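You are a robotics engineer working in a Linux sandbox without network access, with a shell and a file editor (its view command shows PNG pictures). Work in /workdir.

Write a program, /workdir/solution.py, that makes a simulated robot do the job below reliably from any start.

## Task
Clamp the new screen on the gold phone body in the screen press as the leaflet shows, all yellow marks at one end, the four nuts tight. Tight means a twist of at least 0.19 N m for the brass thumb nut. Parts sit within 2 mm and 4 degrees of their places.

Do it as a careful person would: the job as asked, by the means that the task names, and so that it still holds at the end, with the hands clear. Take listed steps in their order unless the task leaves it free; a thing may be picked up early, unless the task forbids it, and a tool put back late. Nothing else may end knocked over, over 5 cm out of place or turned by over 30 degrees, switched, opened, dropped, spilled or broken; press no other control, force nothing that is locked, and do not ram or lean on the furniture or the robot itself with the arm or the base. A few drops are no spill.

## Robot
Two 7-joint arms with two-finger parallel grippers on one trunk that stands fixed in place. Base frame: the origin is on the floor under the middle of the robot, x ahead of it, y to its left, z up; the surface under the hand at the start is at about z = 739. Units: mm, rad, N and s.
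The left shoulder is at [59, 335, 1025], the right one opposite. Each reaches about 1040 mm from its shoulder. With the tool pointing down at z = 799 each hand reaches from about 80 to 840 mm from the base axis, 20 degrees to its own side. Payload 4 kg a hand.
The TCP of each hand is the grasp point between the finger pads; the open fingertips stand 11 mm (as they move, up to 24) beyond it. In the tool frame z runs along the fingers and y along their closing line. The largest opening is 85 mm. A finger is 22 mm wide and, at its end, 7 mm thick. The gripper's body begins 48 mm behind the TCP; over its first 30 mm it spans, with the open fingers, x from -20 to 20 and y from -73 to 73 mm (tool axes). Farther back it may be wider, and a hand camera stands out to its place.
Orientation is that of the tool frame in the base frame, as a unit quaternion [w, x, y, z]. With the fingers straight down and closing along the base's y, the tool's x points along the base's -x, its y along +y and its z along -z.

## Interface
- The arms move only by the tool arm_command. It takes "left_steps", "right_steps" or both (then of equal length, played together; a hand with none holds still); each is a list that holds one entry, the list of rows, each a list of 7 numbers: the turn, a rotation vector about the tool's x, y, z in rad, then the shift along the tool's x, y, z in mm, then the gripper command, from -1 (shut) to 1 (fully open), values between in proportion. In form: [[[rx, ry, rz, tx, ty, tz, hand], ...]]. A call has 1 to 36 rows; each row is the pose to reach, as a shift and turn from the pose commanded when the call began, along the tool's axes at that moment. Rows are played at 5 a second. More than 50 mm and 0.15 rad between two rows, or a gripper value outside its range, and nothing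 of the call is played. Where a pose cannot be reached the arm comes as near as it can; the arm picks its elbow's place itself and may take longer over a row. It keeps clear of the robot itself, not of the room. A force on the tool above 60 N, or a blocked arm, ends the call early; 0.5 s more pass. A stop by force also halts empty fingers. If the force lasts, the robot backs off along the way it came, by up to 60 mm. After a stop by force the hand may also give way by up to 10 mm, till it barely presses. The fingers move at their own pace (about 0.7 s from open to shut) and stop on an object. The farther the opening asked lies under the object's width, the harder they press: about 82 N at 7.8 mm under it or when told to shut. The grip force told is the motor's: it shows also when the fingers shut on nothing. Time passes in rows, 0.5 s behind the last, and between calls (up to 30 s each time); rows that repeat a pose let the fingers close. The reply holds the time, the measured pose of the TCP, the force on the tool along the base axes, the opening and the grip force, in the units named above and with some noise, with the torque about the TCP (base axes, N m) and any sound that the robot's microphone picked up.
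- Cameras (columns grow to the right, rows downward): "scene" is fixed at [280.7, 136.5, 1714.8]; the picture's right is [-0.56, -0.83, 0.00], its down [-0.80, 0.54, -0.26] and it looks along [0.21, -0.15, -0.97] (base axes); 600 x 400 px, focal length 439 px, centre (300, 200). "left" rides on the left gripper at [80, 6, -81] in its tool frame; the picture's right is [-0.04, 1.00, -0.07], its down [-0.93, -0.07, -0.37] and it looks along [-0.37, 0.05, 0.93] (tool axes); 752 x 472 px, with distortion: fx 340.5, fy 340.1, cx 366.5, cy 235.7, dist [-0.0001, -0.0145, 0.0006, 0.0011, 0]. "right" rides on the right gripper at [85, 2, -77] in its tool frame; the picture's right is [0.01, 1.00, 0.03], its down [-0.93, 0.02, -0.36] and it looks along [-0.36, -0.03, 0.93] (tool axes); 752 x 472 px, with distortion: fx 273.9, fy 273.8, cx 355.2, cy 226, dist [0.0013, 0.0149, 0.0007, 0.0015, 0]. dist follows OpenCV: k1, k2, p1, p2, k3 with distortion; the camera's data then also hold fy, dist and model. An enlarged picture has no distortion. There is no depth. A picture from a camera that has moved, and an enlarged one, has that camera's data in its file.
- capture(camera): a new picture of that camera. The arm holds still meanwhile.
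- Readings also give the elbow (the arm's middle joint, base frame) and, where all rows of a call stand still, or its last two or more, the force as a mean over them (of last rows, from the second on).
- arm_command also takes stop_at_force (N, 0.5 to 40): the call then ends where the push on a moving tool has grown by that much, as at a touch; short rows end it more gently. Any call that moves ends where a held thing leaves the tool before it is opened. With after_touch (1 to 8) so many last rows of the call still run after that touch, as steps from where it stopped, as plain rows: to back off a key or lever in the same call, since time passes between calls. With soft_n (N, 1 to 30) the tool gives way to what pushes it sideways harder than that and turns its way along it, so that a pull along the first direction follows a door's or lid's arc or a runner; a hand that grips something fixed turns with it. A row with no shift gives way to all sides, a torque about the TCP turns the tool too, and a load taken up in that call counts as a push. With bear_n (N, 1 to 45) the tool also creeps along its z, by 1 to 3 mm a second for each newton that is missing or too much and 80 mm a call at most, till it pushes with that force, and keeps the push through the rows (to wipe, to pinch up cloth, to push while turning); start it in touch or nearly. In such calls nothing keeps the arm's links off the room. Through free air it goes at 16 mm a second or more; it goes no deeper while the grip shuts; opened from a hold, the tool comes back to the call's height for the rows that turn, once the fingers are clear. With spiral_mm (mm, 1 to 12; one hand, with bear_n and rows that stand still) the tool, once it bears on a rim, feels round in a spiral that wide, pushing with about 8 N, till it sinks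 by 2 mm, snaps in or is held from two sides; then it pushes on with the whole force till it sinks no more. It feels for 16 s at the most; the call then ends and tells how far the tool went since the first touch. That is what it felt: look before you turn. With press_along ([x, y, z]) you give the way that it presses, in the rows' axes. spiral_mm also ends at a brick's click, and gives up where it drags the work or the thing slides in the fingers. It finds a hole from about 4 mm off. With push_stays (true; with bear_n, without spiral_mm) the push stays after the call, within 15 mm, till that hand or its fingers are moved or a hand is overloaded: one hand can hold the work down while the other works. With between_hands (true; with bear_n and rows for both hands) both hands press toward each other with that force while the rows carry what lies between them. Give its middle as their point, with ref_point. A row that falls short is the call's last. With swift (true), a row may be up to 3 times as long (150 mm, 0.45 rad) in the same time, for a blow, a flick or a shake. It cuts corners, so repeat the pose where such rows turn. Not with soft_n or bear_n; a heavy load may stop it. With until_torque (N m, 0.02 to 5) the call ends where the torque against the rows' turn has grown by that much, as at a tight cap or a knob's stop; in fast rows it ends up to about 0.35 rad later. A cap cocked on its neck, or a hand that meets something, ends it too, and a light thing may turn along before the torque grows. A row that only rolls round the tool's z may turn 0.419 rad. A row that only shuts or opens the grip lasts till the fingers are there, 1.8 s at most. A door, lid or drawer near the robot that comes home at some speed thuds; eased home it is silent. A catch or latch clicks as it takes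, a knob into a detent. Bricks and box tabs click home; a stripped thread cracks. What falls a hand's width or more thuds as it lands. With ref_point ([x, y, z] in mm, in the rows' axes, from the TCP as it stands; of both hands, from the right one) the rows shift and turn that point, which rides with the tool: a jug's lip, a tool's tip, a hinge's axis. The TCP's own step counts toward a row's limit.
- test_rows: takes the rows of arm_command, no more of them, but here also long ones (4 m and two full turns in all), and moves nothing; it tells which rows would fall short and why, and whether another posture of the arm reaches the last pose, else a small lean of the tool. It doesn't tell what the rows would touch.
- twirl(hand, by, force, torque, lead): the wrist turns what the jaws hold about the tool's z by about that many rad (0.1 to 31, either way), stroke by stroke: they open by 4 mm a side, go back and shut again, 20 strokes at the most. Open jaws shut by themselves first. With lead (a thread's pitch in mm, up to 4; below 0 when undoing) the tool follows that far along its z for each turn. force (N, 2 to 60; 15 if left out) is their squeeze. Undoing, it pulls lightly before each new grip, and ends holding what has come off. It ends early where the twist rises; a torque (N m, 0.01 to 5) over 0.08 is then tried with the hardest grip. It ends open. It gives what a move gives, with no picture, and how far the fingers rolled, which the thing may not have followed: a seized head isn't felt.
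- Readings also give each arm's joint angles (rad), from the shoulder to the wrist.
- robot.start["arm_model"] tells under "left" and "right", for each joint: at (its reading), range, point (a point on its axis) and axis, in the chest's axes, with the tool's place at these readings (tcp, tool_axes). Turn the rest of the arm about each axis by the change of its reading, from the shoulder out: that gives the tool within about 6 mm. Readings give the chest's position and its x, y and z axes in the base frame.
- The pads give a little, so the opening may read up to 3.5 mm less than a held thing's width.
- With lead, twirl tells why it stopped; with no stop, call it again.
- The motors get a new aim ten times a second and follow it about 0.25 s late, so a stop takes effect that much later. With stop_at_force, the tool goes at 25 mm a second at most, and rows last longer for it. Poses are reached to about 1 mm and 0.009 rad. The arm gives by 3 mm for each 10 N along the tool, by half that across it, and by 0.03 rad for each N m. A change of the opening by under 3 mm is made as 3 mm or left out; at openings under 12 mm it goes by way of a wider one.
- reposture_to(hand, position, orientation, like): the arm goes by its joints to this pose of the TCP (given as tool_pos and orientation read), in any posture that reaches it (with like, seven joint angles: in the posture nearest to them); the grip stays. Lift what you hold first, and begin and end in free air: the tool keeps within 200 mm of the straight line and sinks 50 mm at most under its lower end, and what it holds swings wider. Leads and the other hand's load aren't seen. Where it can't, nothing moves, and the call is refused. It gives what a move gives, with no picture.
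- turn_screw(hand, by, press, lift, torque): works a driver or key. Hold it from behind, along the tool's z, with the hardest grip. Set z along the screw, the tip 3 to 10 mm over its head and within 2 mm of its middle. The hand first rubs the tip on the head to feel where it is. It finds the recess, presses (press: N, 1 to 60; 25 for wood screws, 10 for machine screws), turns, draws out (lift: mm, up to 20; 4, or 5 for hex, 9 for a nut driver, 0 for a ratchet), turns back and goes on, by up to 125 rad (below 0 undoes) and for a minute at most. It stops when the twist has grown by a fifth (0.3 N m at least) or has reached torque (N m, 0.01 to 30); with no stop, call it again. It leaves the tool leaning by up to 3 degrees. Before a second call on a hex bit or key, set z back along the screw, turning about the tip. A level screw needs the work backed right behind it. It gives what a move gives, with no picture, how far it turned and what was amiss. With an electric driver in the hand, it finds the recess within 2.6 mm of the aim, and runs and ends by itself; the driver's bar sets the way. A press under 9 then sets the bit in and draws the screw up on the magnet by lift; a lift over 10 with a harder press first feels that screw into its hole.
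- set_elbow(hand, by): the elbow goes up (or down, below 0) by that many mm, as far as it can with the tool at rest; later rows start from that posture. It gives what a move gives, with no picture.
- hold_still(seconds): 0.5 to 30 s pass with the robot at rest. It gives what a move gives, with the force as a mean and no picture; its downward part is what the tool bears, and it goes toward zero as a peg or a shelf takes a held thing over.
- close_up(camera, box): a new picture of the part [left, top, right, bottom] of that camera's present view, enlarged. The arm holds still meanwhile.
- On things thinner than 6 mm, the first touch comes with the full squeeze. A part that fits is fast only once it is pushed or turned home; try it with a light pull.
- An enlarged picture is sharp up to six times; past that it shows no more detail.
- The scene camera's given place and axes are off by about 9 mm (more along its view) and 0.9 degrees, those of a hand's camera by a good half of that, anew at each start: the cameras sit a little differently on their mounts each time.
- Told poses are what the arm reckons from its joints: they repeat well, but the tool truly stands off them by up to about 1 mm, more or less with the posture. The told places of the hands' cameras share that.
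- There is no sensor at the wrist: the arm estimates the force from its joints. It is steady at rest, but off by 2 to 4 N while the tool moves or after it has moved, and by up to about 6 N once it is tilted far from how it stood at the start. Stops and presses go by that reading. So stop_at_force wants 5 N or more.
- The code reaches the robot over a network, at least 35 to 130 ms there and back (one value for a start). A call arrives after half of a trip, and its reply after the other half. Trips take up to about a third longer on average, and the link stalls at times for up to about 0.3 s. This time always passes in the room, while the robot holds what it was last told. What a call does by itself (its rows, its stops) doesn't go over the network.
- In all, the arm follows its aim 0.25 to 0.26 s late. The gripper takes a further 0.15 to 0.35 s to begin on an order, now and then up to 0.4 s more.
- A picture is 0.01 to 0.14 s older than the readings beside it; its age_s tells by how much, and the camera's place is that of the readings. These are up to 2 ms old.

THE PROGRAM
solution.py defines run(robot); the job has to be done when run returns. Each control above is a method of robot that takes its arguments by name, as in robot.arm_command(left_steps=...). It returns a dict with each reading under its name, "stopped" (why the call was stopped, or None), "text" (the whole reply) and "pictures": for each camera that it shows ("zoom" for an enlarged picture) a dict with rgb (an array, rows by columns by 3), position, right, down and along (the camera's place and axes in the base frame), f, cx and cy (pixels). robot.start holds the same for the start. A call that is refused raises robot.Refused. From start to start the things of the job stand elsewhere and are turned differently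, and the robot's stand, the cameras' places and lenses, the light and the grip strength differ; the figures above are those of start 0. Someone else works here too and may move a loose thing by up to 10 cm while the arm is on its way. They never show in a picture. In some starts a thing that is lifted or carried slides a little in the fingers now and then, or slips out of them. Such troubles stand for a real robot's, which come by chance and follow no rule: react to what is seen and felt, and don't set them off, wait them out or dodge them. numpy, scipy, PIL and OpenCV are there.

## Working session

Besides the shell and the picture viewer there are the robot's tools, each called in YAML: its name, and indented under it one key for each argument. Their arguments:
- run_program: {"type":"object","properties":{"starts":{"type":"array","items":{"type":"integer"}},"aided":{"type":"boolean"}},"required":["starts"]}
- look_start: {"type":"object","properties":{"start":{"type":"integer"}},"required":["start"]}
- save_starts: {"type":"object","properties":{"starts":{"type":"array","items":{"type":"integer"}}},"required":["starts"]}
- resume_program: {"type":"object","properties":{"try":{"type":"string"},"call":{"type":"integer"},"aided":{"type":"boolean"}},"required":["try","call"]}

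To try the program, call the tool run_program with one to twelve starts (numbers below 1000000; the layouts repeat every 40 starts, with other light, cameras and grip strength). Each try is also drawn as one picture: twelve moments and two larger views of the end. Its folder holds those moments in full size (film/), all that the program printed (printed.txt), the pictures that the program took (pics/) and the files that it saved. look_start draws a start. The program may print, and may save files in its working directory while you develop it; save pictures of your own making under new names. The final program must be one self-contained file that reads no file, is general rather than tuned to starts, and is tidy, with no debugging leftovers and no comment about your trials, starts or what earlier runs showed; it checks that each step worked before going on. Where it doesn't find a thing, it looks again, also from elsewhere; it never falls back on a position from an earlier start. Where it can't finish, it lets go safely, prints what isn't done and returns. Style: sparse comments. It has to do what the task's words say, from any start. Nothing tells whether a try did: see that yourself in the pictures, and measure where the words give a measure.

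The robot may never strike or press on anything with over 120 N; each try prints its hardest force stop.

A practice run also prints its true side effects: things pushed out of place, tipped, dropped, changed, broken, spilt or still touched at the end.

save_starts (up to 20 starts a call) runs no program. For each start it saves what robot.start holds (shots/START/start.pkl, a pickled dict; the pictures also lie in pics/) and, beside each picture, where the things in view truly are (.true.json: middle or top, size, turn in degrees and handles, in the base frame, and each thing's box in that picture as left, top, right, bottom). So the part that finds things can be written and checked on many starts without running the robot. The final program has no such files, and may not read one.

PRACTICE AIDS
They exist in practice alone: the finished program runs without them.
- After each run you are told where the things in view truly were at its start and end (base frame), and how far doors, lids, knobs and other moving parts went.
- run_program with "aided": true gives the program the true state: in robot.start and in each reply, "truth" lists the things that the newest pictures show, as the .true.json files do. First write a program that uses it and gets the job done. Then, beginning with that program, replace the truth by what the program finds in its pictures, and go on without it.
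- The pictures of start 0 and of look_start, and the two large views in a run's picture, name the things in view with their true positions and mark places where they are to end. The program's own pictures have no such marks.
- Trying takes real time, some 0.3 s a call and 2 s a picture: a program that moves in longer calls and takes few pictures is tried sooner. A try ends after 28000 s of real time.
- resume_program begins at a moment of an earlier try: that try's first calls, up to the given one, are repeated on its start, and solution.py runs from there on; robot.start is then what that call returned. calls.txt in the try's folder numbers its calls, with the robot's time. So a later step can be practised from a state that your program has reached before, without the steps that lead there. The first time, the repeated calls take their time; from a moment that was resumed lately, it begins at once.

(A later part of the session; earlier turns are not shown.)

```bash
cd /workdir && cat dev/p4.py
```

```text
# ------------------------------------------------------------------- bench

# Where the parts go, in the leaflet's order: kind, x, y, z, yaw, and how far
# above that seat a part first meets the press.
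Seat = namedtuple("Seat", "kind x y z yaw entry")
SCREEN_TOP = 15.6
SEATS = [Seat("mould", -PIN[0], 0, 19.9, -90, 11), Seat("mould", PIN[0], 0, 19.9, 90, 11),
         Seat("body", 0, 0, 12.8, 0, 19), Seat("screen", 0, 0, SCREEN_TOP, 0, 12),
         Seat("foam", 0, 0, 20.6, 0, 22), Seat("plate", 0, 0, 28.7, 0, 5),
         *(Seat("bar", x * STUD[0], 0, 37.5, 90, 14) for x in (-1, 1)),
         *(Seat("nut", x * STUD[0], y * STUD[1], 51.5, 0, 1) for x, y in CORNERS[::-1])]
PERIOD = dict(mould=360, body=360, screen=360, foam=180, plate=180, bar=180, nut=30)
SEARCH_AREA = level(610, 0, 758, -90)
LEAFLET = np.resize(np.array([0, -1, 0.65, 162]) / np.hypot(1, 0.65), (18, 4))


def attitudes(kind):
    """The ways in which a part may lie after a fall, in groups that differ little."""
    step, pitches, rolls = 4, range(-32, 33, 8), range(-48, 49, 12)
    if kind == "bar":
        rolls = range(0, 180, 15)
    elif kind == "mould":
        step, pitches, rolls = 6, (-90, -36, -18, 0, 18, 36, 90), range(0, 360, 18)
    elif kind == "nut":
        step, pitches, rolls = 15, [0], range(0, 181, 15)
    quarters = range(0, 180 if PERIOD[kind] == 180 else 360, 90)
    for first, pitch, roll in itertools.product(quarters, pitches, rolls):
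        leaning = frame(turn=(0, pitch, 0)) @ frame(turn=(roll, 0, 0))
        yield [level(0, 0, 0, yaw) @ leaning for yaw in range(first, first + 90, step)]


class Part:
    def __init__(self, kind, shape, pose):
        """Of the poses that look alike, it takes the most upright, and for a nut one with a level x."""
        if PERIOD[kind] == 180 and pose[2, 2] < 0:
            pose = pose @ frame((0, 0, -shape.height), (180, 0, 0))
        if kind == "nut" and slant(pose) > 10:
            pose = pose @ level(0, 0, 0, np.degrees(np.arctan2(-pose[2, 0], pose[2, 1])))
        self.kind, self.shape, self.pose = kind, shape, pose
        self.seat = None

    def solids(self):
        return moved(self.shape.solids, self.pose)

    def outline(self):
        return apply(self.pose, self.shape.edges[:, :3])

    def surroundings(self, margin):
        points = self.shape.edges[:, :3]
        bounds = zip(points.min(0) - (margin, margin, 0), points.max(0) + (margin, margin, 0))
        return apply(self.pose, list(itertools.product(*bounds)))


def joined(parts):
    return np.concatenate([NOTHING, *(part.solids() for part in parts)])


class Bench:
    """What is known of the press and the parts, and how the hands get to see them."""

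    def __init__(self, robot):
        self.hands = [Hand(robot, side) for side in ("left", "right")]
        self.room = self.press = SEARCH_AREA
        self.parts = []
        self.resize(1)

    def resize(self, scale):
        self.scale = scale
        self.press_shape = press_shape(scale)
        self.shapes = {kind: shape(scale) for kind, shape in SHAPES.items()}
        self.board = -BASE_HEIGHT * scale
        self.table = self.board - BOARD_THICKNESS

    def solids(self, but=()):
        parts = joined(part for part in self.parts if part not in but)
        return np.r_[moved(self.press_shape.solids, self.press), parts]

    def obstacles(self, but=()):
        room = [LEAFLET, box((-365, 365), (-72, 130), (-99, self.board - 1)),
                box((-999, 999), (-999, 999), (-99, self.table - 1))]
        return np.r_[self.solids(but), moved(np.array(room), self.room)]

    def lifted(self, pose, extra=0):
        """The tool's pose, raised till the fingertips pass over everything."""
        tips = pose[2, 3] - np.abs(pose[2, :3]) @ (PAD, 40, 22)
        return raised(pose, max(0, self.press[2, 3] + 64 * self.scale + extra - tips))

    def nearest_hand(self, point):
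        return min(self.hands, key=lambda hand: norm(point - hand.shoulder))

    def park(self, hand):
        if not hand.parked:
            spot = (360, self.room[1, 3] + hand.sign * 370, self.room[2, 3] + 230)
            poses = [frame(spot) @ pointing_down(yaw) for yaw in range(0, 360, 15)]
            roll = np.clip(hand.roll, 60, 300)
            self.go(hand, min(poses, key=lambda pose: abs(hand.posture(pose)[2] - roll)))
            hand.parked = True

    def go(self, hand, goal):
        above = self.lifted(hand.aim)
        if above[2, 3] > hand.aim[2, 3] + 4:
            hand.move(above)
        hand.move(goal)

    def travel(self, hand, goal):
        for other in self.hands:
            if other is not hand:
                self.park(other)
        hand.parked = False
        self.go(hand, goal)

    def viewpoint(self, hand, point, distance, roll, tilt):
        """A pose that shows the point, leaning toward the shoulder as far as the reach needs."""
        bearing = np.degrees(np.arctan2(*(point - hand.shoulder)[1::-1]))
        obstacles = self.obstacles()
        for back, lean in itertools.product((0, 30, 60), range(0, 50, 4)):
            sight = hand.mount[:3, 3] + (distance + back) * unit((-1, 0, 2.8))
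            pose = (level(*point, bearing) @ frame(turn=(0, -lean, 0))
                    @ pointing_down(hand.sign * roll, tilt) @ frame(-sight))
            if hand.reaches(pose) and clearance(obstacles, apply(pose, hand_points(WIDEST))) > 25:
                return pose
        return None

    def visit(self, hand, point, distance, roll, tilt):
        pose = self.viewpoint(hand, point, distance, roll, tilt)
        if pose is None:
            return False
        if not hand.part:
            hand.grip = WIDEST
        try:
            self.travel(hand, pose)
        except Retry as trouble:
            print(trouble)
            return False
        return True

    def spot_press(self, view):
        fits = [Fit(None, 0)]
        for height in (-22, 0, 22):
            top = TopView(view, raised(SEARCH_AREA, (self.press - SEARCH_AREA)[2, 3] + height), (260, 200))
            for place in top.find_level(self.press_shape, range(0, 360, 4), 1):
                if place.support > 0.25:
                    fits.append(fit_pose([view], self.press_shape, place.pose, (10, 10, 20, 1, 1, 5), WIDE))
                    log(1, "spot", place.support, fits[-1].support, fits[-1].pose[:3, 3], heading(fits[-1].pose))  # DEV
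        return strongest(fits)

    def overviews(self, hands):
        for x, hand in itertools.product((620, 520, 700), hands):
            if self.visit(hand, np.array([x, 60 * hand.sign, self.press[2, 3]]), 380, 40, 0):
                yield hand.look()

    def find_press(self):
        for view in itertools.chain([hand.first_view for hand in self.hands], self.overviews(self.hands)):
            pose, support = self.spot_press(view)
            if support > 0.65:
                eye = view.pose[:3, 3]
                self.resize((eye[2] - self.press[2, 3]) / (eye[2] - pose[2, 3]))
                self.room = self.press = level(*eye + self.scale * (pose[:3, 3] - eye), heading(pose))
                return
        raise GiveUp("the press was not found")

    def calibrate(self, hand):
        """Measures the press, its size and the true seat of the hand's camera; tells if all views agree."""
        sightings, guess = [], self.press
        doubt = np.array([5, 5, 9, 0.6, 0.6, 0.6, 20, 20, 8, 0.1, 0.1, 5, 0.1])

        def misses(x):
            fix, press = frame(x[:3], x[3:6]), guess @ frame(x[6:9], x[9:12])
            result = [x / doubt]
            for told, points, planes, weight in sightings:
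                local = planes @ inv(told @ fix) @ press
                result.append(weight * ((local[:, :3] * points).sum(1) + local[:, 3] / (1 + x[12])))
            return np.concatenate(result)

        x, hand.camera_fix = np.r_[np.zeros(12), self.scale - 1], np.eye(4)
        for stand in ((300, 40, -15), (175, 45, 12), (175, 110, -12), (175, 175, -38), (185, 240, -5),
                      (250, 300, -30), (200, 270, -20), (220, 200, -25), (200, 80, 0), (180, 45, -30)):
            if len(sightings) == 6 or not self.visit(hand, apply(self.press, (0, 0, 10)), *stand):
                continue
            view = hand.look(apply(self.press, [(100 * i, 70 * j, z) for i, j in CORNERS for z in (0, 30)]))
            pose, support = fit_pose([view], self.press_shape, self.press, (8, 8, 15, 2, 2, 3), WIDE)
            log(1, "calib", hand.side, stand, support, pose[:3, 3] - self.press[:3, 3])  # DEV
            if support < 0.7:
                view = hand.look()
                pose, support = self.spot_press(view)
            if support < 0.6:
                continue
            rows = match_edges(view, self.press_shape, pose, 1, NOTHING)
            points, planes, weight = rows[:, :3] / self.scale, rows[:, 3:7] @ view.pose, 4 * rows[:, 7] ** 0.5
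            sightings.append((view.told, points, planes, weight))
            x = least_squares(misses, x, loss="soft_l1", x_scale=doubt, ftol=1e-5).x
            log(1, "  agree", np.mean(np.abs(misses(x)) > 5), np.abs(x / doubt)[[0, 1, 2, 3, 4, 5, 8, 12]].max())  # DEV
            if np.mean(np.abs(misses(x)) > 5) > 0.06 or np.abs(x / doubt)[[*range(6), 8]].max() > 4.5:
                self.follow_press(pose)
                return False
            hand.camera_fix = frame(x[:3], x[3:6])
            hand.press = self.press = guess @ frame(x[6:9], x[9:12])
            self.resize(1 + x[12])
        log(1, "calibrated", hand.side, x[:6], self.press[:3, 3], turn_of(self.press), "scale %.4f" % self.scale, "res", np.median(np.abs(misses(x))) * 0.25)  # DEV
        offset = (self.press - self.room)[:3, 3]
        self.room = self.press if norm(offset[:2]) < 30 else raised(self.room, offset[2])
        return len(sightings) >= 4

    def assembly(self):
        seated = [(part.shape, inv(self.press) @ part.pose) for part in self.parts if part.seat]
        return Assembly([(self.press_shape, np.eye(4)), *seated])

    def follow_press(self, pose):
        """The press stands loose, so it is taken to be where it was last seen, with all that sits in it."""
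        shift = level(*pose[:2, 3], 0, heading(pose)) @ inv(level(*self.press[:2, 3], 0, heading(self.press)))
        self.press = shift @ self.press
        for part in self.parts:
            if part.seat:
                part.pose = shift @ part.pose
        for hand in self.hands:
            hand.press = raised(self.press, (hand.press - self.press)[2, 3])

    def find_press_again(self, hand):
        for view in self.overviews([hand]):
            nearby = fit_pose([view], self.assembly(), hand.press, (15, 15, 0.3, 0.05, 0.05, 6), (14, *WIDE))
            pose, support = strongest([nearby, self.spot_press(view)])
            if support > 0.6:
                return self.follow_press(pose)

    def landmarks(self):
        return apply(self.press, [(50 * i, 58 * j, z) for i, j in CORNERS for z in (10, 46)])

    def press_in(self, view):
        """The press as this view shows it, which cancels the errors of the arm's posture."""
        known, whole = view.hand.press, self.assembly()
        parts, loose = joined(self.parts), joined(part for part in self.parts if not part.seat)
        pose, most = known, 0
        for yaw, x, y in itertools.product((0, -3, 3), (0, -6, 6), (0, -6, 6)):
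            guess = known @ level(x, y, 0, yaw)
            rough = fit_pose([view], whole, guess, (5, 5, 0.3, 0.05, 0.05, 4), NEAR, loose)
            exact = fit_pose([view], self.press_shape, rough.pose, (1, 1, 0.3, 0.05, 0.05, 0.3), FINE, parts)
            support = (rough.support + (exact.support or rough.support)) / 2
            if support > most + 0.03:
                pose, most = (exact if exact.support > 0.6 else rough).pose, support
            if most > 0.78:
                break
        log(2, "  press", "%.2f %s %.2f" % (most, (inv(known) @ pose)[:3, 3], heading(inv(known) @ pose)))  # DEV
        if most < 0.5:
            self.find_press_again(view.hand)
            raise Retry("the press has moved")
        self.follow_press(pose)
        return pose

    def missing(self):
        return Counter(seat.kind for seat in SEATS) - Counter(part.kind for part in self.parts)

    def vacant(self, part):
        """Whether there is room for the part; in falling it may have knocked loose ones aside a little."""
        core = apply(part.pose, part.shape.core)
        loose = [each for each in self.parts if not each.seat and each.kind != part.kind]
        overlap = (beyond_faces(joined(loose), core).max(1) < 0.7).any(0).mean()
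        return clearance(self.solids(loose), core) > 0.7 and overlap < 0.35

    def twins(self, kind):
        return joined(part for part in self.parts if part.kind == kind)

    def candidates(self, views, kind, x, y, lift):
        """Pairs of merit and part, for parts that lie level about that far over their usual height."""
        shape = self.shapes[kind]
        rails = 0 if kind in ("mould", "nut") else RAIL_HEIGHT
        plane = self.room @ level(x, y, self.board + rails + shape.height + lift)
        yaws, count = ([0], 5) if kind == "nut" else (range(0, PERIOD[kind], 4), 3)
        for view in views:
            top = TopView(view, plane, (215, 130), self.twins(kind))
            for pose, score in top.find_level(shape, yaws, count):
                support = 0.5
                if score > 0.6:
                    pose, support = fit_pose(views, shape, pose, (5, 5, 6 if lift else 0.7, 0.3, 0.3, 5))
                log(2, "  cand", kind, self.where(pose), "%.2f %.2f" % (score, support))  # DEV
                yield score * max(support, 0.5), Part(kind, shape, pose)

    def search(self, x, y, lifts):
        """Looks for the missing parts round a point of the room frame, and returns all candidates."""
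        hand = self.nearest_hand(apply(self.room, (3 * x, y, 0)))
        roll = 45 if hand.roll < 180 else 310
        views = [hand.look() for side in (-45, 45)
                 if self.visit(hand, apply(self.room, (x - side * hand.sign, y, 0)), 310, roll, -10)]
        found = [each for kind, lift in itertools.product(self.missing(), lifts)
                 for each in self.candidates(views, kind, x, y, lift)]
        for merit, part in sorted(found, key=lambda each: -each[0]):
            if merit > 0.6 and self.missing()[part.kind] and self.vacant(part):
                self.parts.append(part)
                log(1, "found", part.kind, self.where(part.pose), "%.2f" % merit, truth(part))  # DEV
        return found

    def tumbled_guesses(self, views, kind, spot):
        """Rough poses of a part that lies anyhow round a spot on the board."""
        lifts = (10, 26, 42) if norm((spot - self.press)[:2, 3]) < 170 else (10,)
        for view, lift in itertools.product(views[::2], lifts):
            top = TopView(view, raised(spot, lift), (110, 110), self.twins(kind))
            places = [strongest(top.find_tumbled(self.shapes[kind], attitude) for attitude in group)
                      for group in attitudes(kind)]
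            yield [pose for pose, score in sorted(places, key=lambda fit: -fit.support)[:40] if score > 0.3]

    def inspect(self, suspect):
        """Looks from three sides for a part near the suspected pose, however it lies."""
        kind, shape, others = suspect.kind, suspect.shape, self.solids()
        spot = self.room @ level(*apply(inv(self.room), suspect.pose[:3, 3])[:2], self.board)
        region = apply(spot, np.c_[ring(8, 125), np.zeros(8)])
        hand = self.nearest_hand(spot[:3, 3])
        rolls = (45, 45, 125) if hand.roll < 180 else (310, 310, 230)
        views = [hand.look(region) for roll, tilt in zip(rolls, (-20, 15, 10))
                 if self.visit(hand, spot[:3, 3], 240, roll, tilt)]
        if len(views) < 2:
            return
        most, best = 0.6 if kind == "foam" else 0.7, None
        for guesses in itertools.chain([[suspect.pose]], self.tumbled_guesses(views, kind, spot)):
            for guess in guesses:
                pose, support = fit_pose(views, shape, guess, (6, 6, 6, 10, 10, 10), WIDE[1:], others)
                share = np.mean([colour_share(view, shape.patches[0], pose, others) for view in views])
                merit, part = support * min(1, share / 0.7), Part(kind, shape, pose)
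                log(3, "  try", kind, self.where(guess), self.where(pose), "%.2f %.2f" % (support, share), self.vacant(part))  # DEV
                if merit > most and self.vacant(part):
                    most, best = merit, part
            if most > 0.9:
                break
        log(1, "inspect", kind, self.where(suspect.pose), len(views), "%.2f" % most, *([self.where(best.pose), truth(best)] if best else []))  # DEV
        if best:
            self.parts.append(best)

    def survey(self, *hints):
        """Searches the bench, first round the hints, and takes a closer look at doubtful finds."""
        spots = [apply(inv(self.room), point)[:2] for point in hints]
        found, inspected = [], []
        for x, y in [*spots, (0, 20), (-240, 0), (240, 0), (-150, -150), (150, -150)]:
            if self.missing():
                found += self.search(x, y, (-2, 12, 26))
        for _, part in sorted(found, key=lambda each: -each[0]):
            fresh = all(norm((each.pose - part.pose)[:2, 3]) > 70
                        for each in inspected if each.kind == part.kind)
            if fresh and self.missing()[part.kind] and len(inspected) < 6:
                inspected.append(part)
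                self.inspect(part)

    def find_again(self, part):
        self.parts.remove(part)
        self.inspect(part)
        self.survey(part.pose[:3, 3])

    def on_press(self, part):
        return all(np.abs(apply(inv(self.press), part.pose[:3, 3])[:2]) < (100, 70))

    def loose(self, kind):
        return [part for part in self.parts if part.kind == kind and not part.seat]

    def free_places(self, part, attitude):
        """Places on the table in front of the board, given like seats in the press frame."""
        points, others = part.shape.edges[::4, :3], self.solids([part])
        height = self.table - apply(attitude, points)[:, 2].min()
        places = [inv(self.press) @ self.room @ level(x, -145, height, yaw) @ attitude
                  for x in (-160, -80, 0, 80, 160) for yaw in range(0, 360, 45)]
        return [place for place in places if clearance(others, apply(self.press @ place, points)) > 30]

    def slides(self, part):
        """Directions in which the part can slide, each with the place it gets to and how cramped that is."""
        others, outline = self.solids([part]), part.outline() + (0, 0, 2.5)
        touching = min(0, clearance(others, outline)) - 0.5
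        for angle in range(0, 360, 30):
            axes = level(*outline.mean(0), heading(self.press) + angle)
            way = [frame(far * axes[:3, 0]) for far in range(5, 56, 5)]
            gaps = [beyond_faces(others, apply(shift, outline)).max(1) for shift in way]
            place = inv(self.press) @ way[-1] @ part.pose
            if np.min(gaps) > touching and all(np.abs(place[:2, 3]) < (340, 120)):
                yield axes, place, ramp(gaps[-1], 40, 0).mean(1).sum()

    def where(self, pose):  # DEV
        p = inv(self.press) @ pose  # DEV
        return "(%.1f %.1f %.1f y%.1f s%.1f)" % (*p[:3, 3], heading(p), slant(p))  # DEV
```

```bash
cd /workdir && cat dev/p1.py dev/p3.py
```

```text
"""Clamps the new screen on the phone body in the screen press.

Lengths are in mm and angles in degrees; poses are 4 x 4 matrices. The press
frame lies on the middle of its base plate, with the yellow mark at -x; the
room frame stays where that was at first. A part's frame lies on its top face,
with x along its length.
"""
import functools
import itertools
from collections import Counter, namedtuple

import cv2
import numpy as np
from scipy.ndimage import gaussian_filter1d
from scipy.optimize import least_squares
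from scipy.spatial.transform import Rotation


class Retry(Exception):
    """A step went wrong in a way that another attempt may mend."""


class GiveUp(Exception):
    """The job cannot be finished."""


# ---------------------------------------------------------------- geometry

def frame(shift=(0, 0, 0), turn=(0, 0, 0)):
    pose = np.eye(4)
    pose[:3, :3] = cv2.Rodrigues(np.radians(np.array(turn, float)))[0]
    pose[:3, 3] = shift
    return pose


def level(x, y, z, yaw=0):
    return frame((x, y, z), (0, 0, yaw))


def raised(pose, by):
    return frame((0, 0, by)) @ pose


def inv(pose):
    return np.linalg.inv(pose)


def apply(pose, points):
    return np.asarray(points, float) @ pose[:3, :3].T + pose[:3, 3]


def turn_of(pose):
    return Rotation.from_matrix(pose[:3, :3]).as_rotvec(degrees=True)


def heading(pose):
    return np.degrees(np.arctan2(pose[1, 0] - pose[0, 1], pose[0, 0] + pose[1, 1]))


def slant(pose):
    return np.degrees(np.arccos(np.clip(pose[2, 2], -1, 1)))


def norm(vectors):
    return np.linalg.norm(vectors, axis=-1)


def unit(vectors):
    vectors = np.asarray(vectors, float)
    return vectors / np.maximum(norm(vectors), 1e-9)[..., None]


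def prism(corners, bottom, top):
    """A convex solid as 18 half spaces, from an anticlockwise outline."""
    corners = np.array(corners, float)
    along = unit(np.roll(corners, -1, 0) - corners)
    out = np.c_[along[:, 1], -along[:, 0]]
    sides = np.c_[out, np.zeros(len(out)), -(out * corners).sum(1)]
    return np.resize(np.r_[sides, [[0, 0, 1, -top], [0, 0, -1, bottom]]], (18, 4))


def box(xs, ys, zs):
    (x0, x1), (y0, y1) = sorted(xs), sorted(ys)
    return prism([(x0, y0), (x1, y0), (x1, y1), (x0, y1)], *sorted(zs))


def ring(count, radius=1.0):
    angles = (np.arange(count) + 0.5) * 2 * np.pi / count
    return radius * np.c_[np.cos(angles), np.sin(angles)]


def cylinder(x, y, radius, bottom, top):
    return prism(ring(16, radius) + (x, y), bottom, top)


def slab(a, b, radius, height):
    corners = ring(16, radius)
    return prism(corners + np.sign(corners) * (a - radius, b - radius), -height, 0)


def moved(solids, pose):
    return solids @ inv(pose)


NOTHING = np.zeros((0, 18, 4))


def beyond_faces(solids, points):
    return solids[..., :3] @ np.transpose(points) + solids[..., 3:]


def clearance(solids, points):
    return beyond_faces(solids, points).max(1).min()


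def blocked(solids, points, eye, grow=0.0):
    """Which of the sight lines from the points to the eye cross a solid."""
    near = beyond_faces(solids, points) - grow
    change = beyond_faces(solids, [eye]) - grow - near
    change[np.abs(change) < 1e-9] = 1e-9
    crossing = -near / change
    enter = np.where(change < 0, crossing, 0).max(1, initial=0)
    leave = np.where(change > 0, crossing, 1).min(1, initial=1)
    return (enter < leave).any(0)


# ------------------------------------------------------------------ shapes

# The way that the logarithm of a colour changes across an edge, going inward.
ANY, DARK = np.zeros(3), unit((-1, -1, -1))
RED, GREEN, BLUE = unit((2, -1, -1)), unit((-1, 2, -1)), unit((-1, 0, 1))
YELLOW, ORANGE = unit((1, 1, -2)), unit((1, 0, -1))

PIN = np.array([69.5, 24, 10.8])
STUD = np.array([32, 48, 43.6])
SHOULDER = 29.5
BASE_HEIGHT = 13
BOARD_THICKNESS = 5.7
RAIL_HEIGHT = 7.3
CORNERS = list(itertools.product((-1, 1), repeat=2))


def line(start, end, count, cue=ANY):
    """Edge samples: rows of point, direction and colour cue to the left."""
    start, end = np.array(start, float), np.array(end, float)
    share = 0.06 + 0.88 * (np.arange(count)[:, None] + 0.5) / count
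    return np.c_[start + (end - start) * share, np.tile(np.r_[unit(end - start), cue], (count, 1))]


def rectangle(x0, x1, y0, y1, z, cue=ANY, cut=0, pitch=6):
    nx, ny = (max(2, round((size - 2 * cut) / pitch)) for size in (x1 - x0, y1 - y0))
    return np.r_[line((x0 + cut, y0, z), (x1 - cut, y0, z), nx, cue),
                 line((x1, y0 + cut, z), (x1, y1 - cut, z), ny + 2, cue),
                 line((x1 - cut, y1, z), (x0 + cut, y1, z), nx, cue),
                 line((x0, y1 - cut, z), (x0, y0 + cut, z), ny + 2, cue)]


def circle(x, y, z, radius, count, cue=ANY):
    out = ring(count)
    return np.c_[out * radius + (x, y), np.full(count, z), -out[:, 1], out[:, 0],
                 np.zeros(count), np.tile(cue, (count, 1))]


def bore(x, radius, bottom, count):
    return np.r_[circle(x, 0, 0, radius, count, DARK), circle(x, 0, bottom, radius, count, -DARK)]


def rounded(a, b, radius, z):
    arcs = circle(0, 0, z, radius, 12)
    arcs[:, :2] += np.sign(arcs[:, :2]) * (a - radius, b - radius)
    return np.r_[rectangle(-a, a, -b, b, z, cut=radius), arcs]


def grid(xs, ys):
    return np.array(list(itertools.product(xs, ys)), float)


class Shape:
    """A thing's edges, upright rods, solids and coloured patches; a limp one has some give."""

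    def __init__(self, scale, height, edges, solids, rods=(), tint=ANY, patches=(), give=0):
        def sunk(points, depth):
            return scale * np.c_[points, np.full(len(points), -depth)]

        self.height, self.tint, self.give = height * scale, tint, give
        self.edges = np.concatenate(edges) * np.r_[[scale] * 3, [1] * 6]
        self.solids = np.array(solids) * (1, 1, 1, scale)
        self.rods, self.plain = np.array(rods) * scale, "plain" in dict(patches)
        self.patches = [(colour, sunk(points, tint.any() * height / 3)) for colour, points in patches]
        self.core = np.concatenate([sunk(points, height / 2) for _, points in patches])

    def seen_from(self, eye):
        edges = [self.edges[self.edges[:, 2] > -1] if self.plain else self.edges]
        for x, y, radius, bottom, top in self.rods:
            toward = eye[:2] - (x, y)
            cos = min(1, radius / norm(toward))
            toward = unit(toward)
            for side in (-1, 1):
                across = side * np.sqrt(1 - cos ** 2) * np.array([-toward[1], toward[0]])
                rim = (x, y) + radius * (cos * toward + across)
                edges.append(line((*rim, bottom), (*rim, top), 2 + int((top - bottom) / 6)))
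        edges = np.concatenate(edges)
        edges = edges[~blocked(self.solids, edges[:, :3], eye, -0.25)]
        if self.tint.any():
            sight = edges[:, :3] - eye
            left = unit(np.cross(edges[:, 3:6], sight))
            filled = [blocked(self.solids, eye + 2 * (sight + side * left), eye) for side in (0.7, -0.7)]
            edges[:, 6:] += np.outer(filled[0] * 1.0 - filled[1], self.tint)
        return edges


class Assembly:
    """Shapes that move as one, each with its pose."""
    give, plain = 0, False

    def __init__(self, members):
        self.members = members

    def seen_from(self, eye):
        solids, edges = [moved(shape.solids, pose) for shape, pose in self.members], []
        for index, (shape, pose) in enumerate(self.members):
            own = shape.seen_from(apply(inv(pose), eye))
            own = np.c_[apply(pose, own[:, :3]), own[:, 3:6] @ pose[:3, :3].T, own[:, 6:]]
            others = np.concatenate([NOTHING, *solids[:index], *solids[index + 1:]])
            edges.append(own[~blocked(others, own[:, :3], eye, -0.4)])
        return np.concatenate(edges)


def press_shape(scale):
    edges = [rectangle(-58, 58, -25, 25, 5.35, RED), rectangle(-58, 58, -25, 25, 0, RED),
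             rectangle(-90.05, -80, -24, 24, 0, YELLOW, pitch=4)]
    solids = [box((-58, 58), (-25, 25), (-1, 5.3)), box((-92, 92), (-62, 62), (-BASE_HEIGHT, 0))]
    rods = []
    for corner in CORNERS:
        x, y = STUD[:2] * corner
        edges += [circle(x, y, STUD[2], 1.95, 8), circle(x, y, SHOULDER, 5.05, 10)]
        rods += [(x, y, 5.95, 1, SHOULDER - 1), (x, y, 3, SHOULDER + 3, STUD[2] - 1.5)]
        solids += [cylinder(x, y, 5.95, 0, SHOULDER), cylinder(x, y, 3, 0, STUD[2])]
        x, y = PIN[:2] * corner
        rods.append((x, y, 2.5, 0, 6))
        solids.append(cylinder(x, y, 2.5, 0, PIN[2]))
    return Shape(scale, BASE_HEIGHT, edges, solids, rods,
                 patches=[("red", grid((-48, -24, 0, 24, 48), (-17, 0, 17))),
                          ("yellow", grid([-85], (-16, 0, 16))),
                          ("grey", grid((-70, 70), (-35, 0, 35)))])


def mould_shape(scale):
    end, inner, back, face, tip, foot, wall, top = 37.9, 29.6, -6.9, 7, 24.1, -19.9, 2.1, 4.1
    edges = [line((-end, back, z), (end, back, z), 12) for z in (0, foot)]
    edges += [line((-inner, face, z), (inner, face, z), 10) for z in (wall, foot)]
    solids = [box((-end, end), (back, face), (foot, 0)), box((-end, end), (3.6, face), (foot, 3))]
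    for side in (-1, 1):
        a, b = side * end, side * inner
        edges.append(bore(side * PIN[1], 2.98, foot, 14))
        edges += [line((a, back, z), (a, 3, z), 3) for z in (0, foot)]
        for z in (wall, foot):
            edges += [line((x, face, z), (x, tip, z), 4) for x in (a, b)]
            edges.append(line((a, tip, z), (b, tip, z), 3))
        edges += [line((side * x, face + 1.4, top), (side * x, 22.7, top), 3) for x in (31, 36.45)]
        edges.append(line((side * 31, 22.7, top), (side * 36.45, 22.7, top), 2))
        edges += [line((x, y, foot), (x, y, -1), 4) for x, y in ((a, back), (a, tip), (b, tip))]
        solids += [box((a, b), (3.6, tip), (foot, wall)),
                   box((side * 31, side * 36.45), (4.5, 22.7), (0, top))]
    green = np.r_[grid((-33, -14, 0, 14, 33), (-3, 3)), grid((-34, 34), (11, 16, 21))]
    return Shape(scale, -foot, edges, solids, tint=GREEN, patches=[("green", green)])


def body_shape(scale):
    edges = [rounded(61.9, 29, 9.1, 0), rounded(61.9, 29, 9.1, -6.05),
             rectangle(-57.9, -45.7, -20, 20, -0.1, YELLOW),
             rectangle(-30, 48, -25, 5, -0.8, DARK), rectangle(-44, 48, 8, 25, -1.1, DARK),
             rectangle(49.8, 57, -22, 22, -0.8, DARK)]
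    solids = [slab(61.9, 29, 9.1, 6) @ frame((0, 0, 1.4))]
    return Shape(scale, 7.4, edges, solids,
                 patches=[("yellow", grid([-52], (-14, -7, 0, 7, 14))),
                          ("grey", grid((-20, -10, 30, 40), (-18, -2))),
                          ("light", grid([-37], (-19, -14, -9, 0)))])


def screen_shape(scale):
    edges = [rounded(61.9, 29, 9.1, 0), rounded(61.9, 29, 9.1, -2.7),
             rectangle(-48, 48.2, -25.55, 25.55, 0, DARK), rectangle(-60, -49.9, -18, 18, 0, YELLOW)]
    return Shape(scale, 2.8, edges, [slab(61.9, 29, 9.1, 2.8)],
                 patches=[("yellow", grid([-55], (-12, -6, 0, 6, 12))),
                          ("dark", grid((-40, -34, 0, 38), (-16, 0, 16))),
                          ("light", grid([55], (-18, -10, 10, 18)))])


def foam_shape(scale):
    edges = [rounded(61.3, 28.4, 8.3, z) for z in (0, -5)]
    return Shape(scale, 5, edges, [slab(61.3, 28.4, 8.3, 5)], tint=ORANGE, give=1.7,
                 patches=[("orange", grid((-54, -27, 0, 27, 54), (-22, 0, 22)))])


def plate_shape(scale):
    edges = [rounded(61.3, 28.38, 8.3, z) for z in (-0.2, -7.7)]
    return Shape(scale, 8, edges, [slab(61.3, 28.38, 8.3, 7.7) @ frame((0, 0, 0.2))],
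                 patches=[("black", grid((-53, -37, -18, 0, 18, 37, 53), (-19, 0, 19))),
                          ("plain", grid((-52, -44, -36, -18, 0, 18, 36, 44, 52), (-16, -6, 6, 16)))])


def bar_shape(scale):
    edges = [rectangle(-58.9, 58.9, -9.85, 9.85, z) for z in (-0.1, -7.9)]
    edges += [bore(side * STUD[1], 3.75, -8, 14) for side in (-1, 1)]
    edges += [line((58.9 * i, 9.85 * j, -8), (58.9 * i, 9.85 * j, 0), 2) for i, j in CORNERS]
    return Shape(scale, 8, edges, [box((-58.9, 58.9), (-9.85, 9.85), (-7.9, -0.1))], tint=BLUE,
                 patches=[("blue", grid((-55, -38, -19, 0, 19, 38, 55), (-6, 0, 6)))])


def nut_shape(scale):
    edges = [circle(0, 0, z, 12.8, 50) for z in (0, -10)]
    edges += [circle(0, 0, -14, 6.65, 24), bore(0, 3.32, -14, 24)]
    rods = [(0, 0, 12.87, -10, 0), (0, 0, 6.65, -14, -10)]
    return Shape(scale, 14, edges, [cylinder(*rod) for rod in rods], rods, YELLOW,
                 patches=[("yellow", ring(10, 8.5))])


SHAPES = dict(mould=mould_shape, body=body_shape, screen=screen_shape, foam=foam_shape,
              plate=plate_shape, bar=bar_shape, nut=nut_shape)


# ------------------------------------------------------------------- hands

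DOWN = frame(turn=(0, 180, 0))
UPPER_ARM, FOREARM, WRIST = 420.8, 314.4, 309.5
STRETCH = 726
WIDEST = 85
PAD = 11


def pointing_down(yaw, tilt=0):
    """At yaw 0 the camera is on the side of -x; a tilt about the closing line lowers it."""
    return frame(turn=(0, 0, yaw)) @ frame(turn=(0, -tilt, 0)) @ DOWN


def fingertip(opening):
    return np.sqrt(57.15 ** 2 - (opening / 2 - 5.4) ** 2) - 32.55


def hand_boxes(opening):
    """Extents along the tool's axes: three boxes for each finger, then body, camera and wrist."""
    tip, boxes = fingertip(opening), []
    for side in (-1, 1):
        for half, thickness, zs in ((PAD, 7, (tip - 38, tip)), (7.5, 13.5, (tip - 45, tip - 6)),
                                    (18, 31, (-60, tip - 41))):
            boxes.append(((-half, half), (side * opening / 2, side * (opening / 2 + thickness)), zs))
    return boxes + [((-20, 20), (-45, 45), (-77, -47)), ((-52, 58), (-40, 40), (-130, -77)),
                    ((58, 110), (-22, 22), (-115, -76)), ((-50, 50), (-50, 50), (-200, -150))]


@functools.lru_cache(maxsize=None)
def hand_points(opening):
    points = []
    for index, extents in enumerate(hand_boxes(opening)):
        pitch = 4 if index < 6 else 14
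        for axis, (low, high) in enumerate(extents):
            spans = list(extents)
            spans[axis] = np.linspace(low, high, 2 + int(abs(high - low) / pitch))
            points += itertools.product(*spans)
    return np.unique(points, axis=0)


class Hand:
    def __init__(self, robot, side):
        self.robot, self.side = robot, side
        self.sign = 1 if side == "left" else -1
        start = robot.start
        self.shoulder = np.add(start["chest position"], start["arm_model"][side]["point"][1])
        self.read(start)
        self.aim, self.grip = self.pose, min(self.opening, WIDEST)
        self.mount = inv(self.pose) @ camera_pose(start["pictures"][side])
        self.camera_fix = np.eye(4)
        self.first_view = View(start["pictures"][side], self)
        self.white = white_point(self.first_view.rgb)
        self.press = np.eye(4)
        self.part = self.grasp = self.hold = None
        self.parked = False

    def read(self, reply):
        def reading(name):
            return np.array(reply[f"{self.side}_{name}"], float)

        self.pose = frame(reading("tool_pos"))
        self.pose[:3, :3] = Rotation.from_quat(np.roll(reading("orientation"), -1)).as_matrix()
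        self.opening, self.squeeze = reading("opening"), reading("grasp_force")
        self.force, self.twist = reading("ft_force"), reading("ft_torque")[2]
        self.roll = 180 - np.degrees(reading("joint angles")[6])

    def pinches(self):
        return self.opening > self.grip + 2

    def deflected(self):
        return norm((self.pose - self.aim)[:2, 3]) > 5

    def posture(self, pose):
        """The arm's stretch, the wrist's bend and the last joint's roll, with the elbow up."""
        wrist = apply(pose, (0, 0, -WRIST)) - self.shoulder
        stretch, out = norm(wrist), unit(wrist)
        ahead = min((UPPER_ARM ** 2 - FOREARM ** 2 + stretch ** 2) / (2 * stretch), UPPER_ARM)
        elbow = ahead * out + np.sqrt(UPPER_ARM ** 2 - ahead ** 2) * unit((0, 0, 1) - out[2] * out)
        x, y, z = unit(elbow - wrist) @ pose[:3, :3]
        return stretch, np.degrees(np.arccos(-z)), self.sign * np.degrees(np.arctan2(y, x)) % 360

    def strain(self, pose):
        stretch, bend, roll = self.posture(pose)
        if stretch > STRETCH or not 18 < bend < 108 or abs(roll - 180) > 160:
            return np.inf
        return max(0, stretch - 695) / 20 + max(0, abs(roll - 180) - 135) / 20

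    def reaches(self, pose):
        return self.strain(pose) < np.inf

    def drawn_in(self, pose, stretch):
        wrist = apply(pose, (0, 0, -WRIST)) - self.shoulder
        return frame(unit(wrist * (1, 1, 0)) * min(0, stretch - norm(wrist))) @ pose

    def route(self, start, goal):
        """An eased row of poses within reach that turns the way round which the wrist allows."""
        yaws = [heading(pose @ DOWN) for pose in (start, goal)]
        leans = [turn_of(level(0, 0, 0, -yaw) @ pose @ DOWN) for yaw, pose in zip(yaws, (start, goal))]
        stretches, _, rolls = zip(self.posture(start), self.posture(goal))
        rolled = self.sign * (rolls[1] - (self.roll if start is self.aim else rolls[0]))
        spin = (yaws[1] - yaws[0] + 180) % 360 - 180
        shift, swing = goal[:3, 3] - start[:3, 3], leans[1] - leans[0]
        if abs(spin) > 8 or norm(shift[:2]) > 40:
            spin += 360 * round((rolled - spin) / 360)
        rows = max(norm(shift) / 45, (abs(spin) + norm(swing)) / 7.8, norm(swing) / 5.5)
        for count in itertools.count(max(0, int(np.ceil(rows - 1.4)))):
            pace = np.r_[0.5, np.ones(count), 0.6, 0.25, 0.05]
            poses = [level(*start[:3, 3] + share * shift, yaws[0] + share * spin)
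                     @ frame(turn=leans[0] + share * swing) @ DOWN for share in np.cumsum(pace) / pace.sum()]
            poses = [self.drawn_in(pose, max(STRETCH - 3, *stretches)) for pose in poses]
            if norm(np.diff([start, *poses], axis=0)[:, :3, 3]).max() < 48:
                return poses

    def follow(self, poses, **options):
        """Plays the poses and tells why the arm did not get to the last, if it did not."""
        for first in range(0, len(poses), 22):
            chunk, rows = poses[first:first + 22], [np.zeros(7)]
            for pose in chunk:
                step = inv(self.aim) @ pose
                turn = np.radians(turn_of(step))
                if norm(turn - rows[-1][:3]) > np.pi:
                    turn -= 2 * np.pi * unit(turn)
                rows.append(np.r_[turn, step[:3, 3], 2 * self.grip / WIDEST - 1])
            reply = self.robot.arm_command(**{f"{self.side}_steps": [np.array(rows[1:]).tolist()]}, **options)
            self.read(reply)
            error = inv(chunk[-1]) @ self.pose
            fell_short = "as far as the arm can" in reply["text"]
            trouble = reply["stopped"] or ("out of reach" if fell_short else None)
            log(2, "  move", self.side, len(chunk), "err", self.pose[:3, 3] - chunk[-1][:3, 3], turn_of(error), "F", self.force, "open", self.opening, "T", self.twist, "roll %.0f/%.0f" % (self.roll, self.posture(self.pose)[2]), extra(reply))  # DEV
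            if trouble:
                self.aim = self.pose
                return trouble
            self.aim = chunk[-1]
            if norm(self.force) < 6:
                self.aim = self.aim @ frame(0.3 * error[:3, 3], 0.3 * turn_of(error))
        return None

    def move(self, goal):
        trouble = self.follow(self.route(self.aim, goal))
        if trouble:
            raise Retry(f"the {self.side} hand was stopped: {trouble}")

    def feel(self, goals, pace, force):
        """Goes slowly through the goals and tells whether it was stopped on the way."""
        poses = [self.aim]
        for goal in goals:
            start, step = poses[-1], inv(poses[-1]) @ goal
            count = 1 + int(max(norm(step[:3, 3]) / pace, norm(turn_of(step)) / 3))
            poses += [start @ frame(share * step[:3, 3], share * turn_of(step))
                      for share in np.arange(1, count + 1) / count]
        return self.follow(poses[1:], stop_at_force=force)

        self.grip = np.clip(opening, 0, WIDEST)
        self.follow([self.aim])

    def solids(self):
        return moved(np.array([box(*extents) for extents in hand_boxes(self.opening)[:6]]), self.pose)

    def look(self, points=None):
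        """A new view, enlarged round the points if they leave room for that."""
        whole = self.first_view
        size = np.array(whole.rgb.shape[1::-1])
        zoom = 1
        if points is not None:
            pixels = whole.pixels(apply(inv(self.pose @ self.mount @ self.camera_fix), points))
            low, high = pixels.min(0), pixels.max(0)
            zoom = min(4, *size / (high - low + 1))
        if zoom < 1.25:
            picture = self.robot.capture(camera=self.side)["pictures"][self.side]
        else:
            corner = np.clip((low + high - size / zoom) / 2, 0, size - size / zoom)
            window = np.r_[corner, corner + size / zoom].astype(int).tolist()
            picture = self.robot.close_up(camera=self.side, box=window)["pictures"]["zoom"]
        return View(picture, self)
```

```bash
cd /workdir && cat dev/mkresume.py dev/dev.py dev/ed.py; cat /tmp/cap.py; grep -n "" runs/033_start12345/log.txt | sed -n 1,400p | grep -E "plan|RETRY|inspect|gripped|down|pushed" | cut -c1-260 | tail -70
```

```text
# mkresume.py run call exp.py : solution.py = current parts + the bench's state at that call + experiment(job)
import sys,base64,subprocess;sys.path.insert(0,'/workdir/dev')
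from rp import *
G,job,fits=replay(sys.argv[1],int(sys.argv[2]));b=job.bench
L=lambda a:None if a is None else np.array(a).tolist()
st=dict(scale=float(b.scale),press=L(b.press),room=L(b.room),parts=[(p.kind,L(p.pose),None if p.seat is None else G['SEATS'].index(p.seat)) for p in b.parts],
  hands=[dict({k:L(getattr(h,k)) for k in('aim','grip','mount','camera_fix','press','hold','parked')},part=b.parts.index(h.part) if h.part in b.parts else None) for h in b.hands])
open('/tmp/state.py','w').write('''
_STATE=%r
def _run(robot):
    robot.start["pictures"]={c:robot.capture(camera=c)["pictures"][c] for c in("left","right")}
    robot.start["arm_model"]={c:dict(point=[0,(58.5,335*k,0)]) for c,k in(("left",1),("right",-1))}
    job=Job(robot);b=job.bench;b.resize(_STATE["scale"]);b.press=np.array(_STATE["press"]);b.room=np.array(_STATE["room"])
    for k,p,s in _STATE["parts"]:
        b.parts.append(Part(k,b.shapes[k],np.array(p)));b.parts[-1].seat=None if s is None else SEATS[s]
    for h,s in zip(b.hands,_STATE["hands"]):
        for k,v in s.items(): setattr(h,k,np.array(v) if isinstance(v,list) else v)
        h.part=None if s["part"] is None else b.parts[s["part"]]
    experiment(job)
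'''%st)
subprocess.run(['python','/workdir/build.py','/tmp/state.py',*sys.argv[3:]])


import pickle as _pickle, time as _time, traceback as _tb
np.set_printoptions(precision=2, suppress=True, linewidth=200)
_S = dict(time=0, call=0, truth=[], lines=[], replies=[], quiet=False)
_NAMES = dict(plate='black pressure plate', bar='blue clamp bar', nut='brass thumb nut', body='gold phone body', mould='green mould end', screen='new white screen', foam='orange foam pad')


def log(level_, *words):
    text = "%4d %6.1f " % (_S["call"], _S["time"]) + " ".join("%.2f" % w if isinstance(w, float) else str(w) for w in words)
    _S["lines"].append("%d|%s" % (level_, text))
    if level_ <= _S.get("level", -1):
        print(text)


def extra(d):
    return [l[:150] for l in d['text'].split('\n') if l and not l.startswith(('left_', 'right_', 'chest', 'time')) and 'allow a turn' not in l] or ""


def truth(part):
    ts = [t for t in _S["truth"] if t["name"] == _NAMES[part.kind]]
    if not ts:
        return ""
    mid = apply(part.pose, (0, 8.6 * part.shape.height / 19.9, -0.4 * part.shape.height) if part.kind == "mould" else (0, 0, -part.shape.height / 2))
    t = min(ts, key=lambda t: norm(t["centre"] - mid))
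    return "T%s yaw %s/%.0f tilt %s" % (np.round(mid - t["centre"], 1), t["yaw"], heading(part.pose), t.get("tilt"))


class _Recorder:
    def __init__(self, robot):
        self._r, self.start, self.Refused = robot, robot.start, robot.Refused
        self._keep("start", {}, robot.start)

    def _keep(self, name, k, d):
        _S["time"] = d.get("time", _S["time"])
        if d.get("truth"):
            _S["truth"] = d["truth"]
        d = dict(d)
        d["pictures"] = {c: {a: b for a, b in p.items() if a != "rgb"} for c, p in d.get("pictures", {}).items()}
        _S["replies"].append((name, k, d))

    def __getattr__(self, name):
        def call(**k):
            _S["call"] += 1
            if _S["time"] > _S.get("cap", 1700):
                raise RuntimeError("cap")
            d = getattr(self._r, name)(**k)
            self._keep(name, k, d)
            return d
        return call


_run = run


def run(robot):
    t0, c0 = _time.time(), _time.process_time()
    try:
        _run(_Recorder(robot))
    except Exception:
        log(-1, _tb.format_exc()[-900:])
    log(-1, "end: real %.0f cpu %.0f retries %d" % (_time.time() - t0, _time.process_time() - c0, sum("RETRY" in l for l in _S["lines"])))
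    open("log.txt", "w").write("\n".join(_S["lines"]) + "\n")
    _pickle.dump(_S["replies"], open("replies.pkl", "wb"))
def sub(f,*pairs):
    s=open(f).read()
    for a,b in pairs:
        assert s.count(a)==1,(f,a,s.count(a))
        s=s.replace(a,b)
    open(f,'w').write(s)
def between(f,a,b,new):
    s=open(f).read();i=s.index(a);j=s.index(b,i) if b else len(s)
    open(f,'w').write(s[:i]+new+s[j:])
_S["cap"]=3200;_S["seed"]=5
131:1|  35   57.0 plan mould ways_to_seat 6.5 left w 15/25 [ 5.94  0.   13.87] tilt 14 lean -0 roll 108 | tilt 14 lean 0 roll 224 | (-73.2 -0.0 20.9 y-90.0 s0.0)
137:1|  40   71.0 gripped mould 14.6 14.8 [ 0.1 -3.   0.8] [-0.12 -0.06  0.25]
146:1|  47   82.3 down mould [ 0.08 -0.02 -0.45] [-0.3 -1.5  6. ]
152:1|  50   85.0 plan mould ways_to_seat 10.2 right w 80/85 [0.   5.25 2.66] tilt 14 lean 0 roll 201 | tilt 14 lean -0 roll 299 | (73.2 0.0 20.9 y90.0 s0.0)
158:1|  55   98.9 gripped mould 79.8 80.0 [0.3 1.2 0.2] [ 0.03 -0.01 -0.32]
167:1|  62  110.6 down mould [ 1.08  0.09 -0.81] [-0.3  1.1  2.5]
173:1|  65  113.5 plan body ways_to_seat 4.0 left w 61/72 [ 0.   -0.   11.41] tilt -0 lean 0 roll 291 | tilt 0 lean -0 roll 125 | (-0.0 -0.0 13.5 y-0.0 s0.0)
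179:1|  70  124.8 gripped body 61.1 61.2 [-1.4 -4.5  0.7] [-0.14 -0.18 -0.31]
183:0|  73  130.4 RETRY body it slipped out of the fingers
228:1|  79  140.5 inspect body (-93.3 -10.3 79.0 y86.5 s0.4) 3 0.92 (-109.2 -9.9 11.1 y89.1 s36.0) T[ 0.2 -1.3  0.4] yaw 4.0/4 tilt 36
229:1|  79  140.5 plan body ways_to_seat inf
230:1|  79  140.5 plan body ways_aside inf
231:1|  79  140.5 plan body ways_to_tip 19.7 left w 22/31 [-47.9  -33.75  16.51] tilt -35 lean 0 roll 125 | tilt -33 lean 20 roll 113 | (-159.3 -148.0 -4.8 y135.7 s16.1)
239:1|  86  169.3 gripped body 21.7 0.0 [-1.8 -3.1  2.1] [-0.06  0.05 -0.02]
241:0|  87  170.6 RETRY body the fingers did not get hold
```

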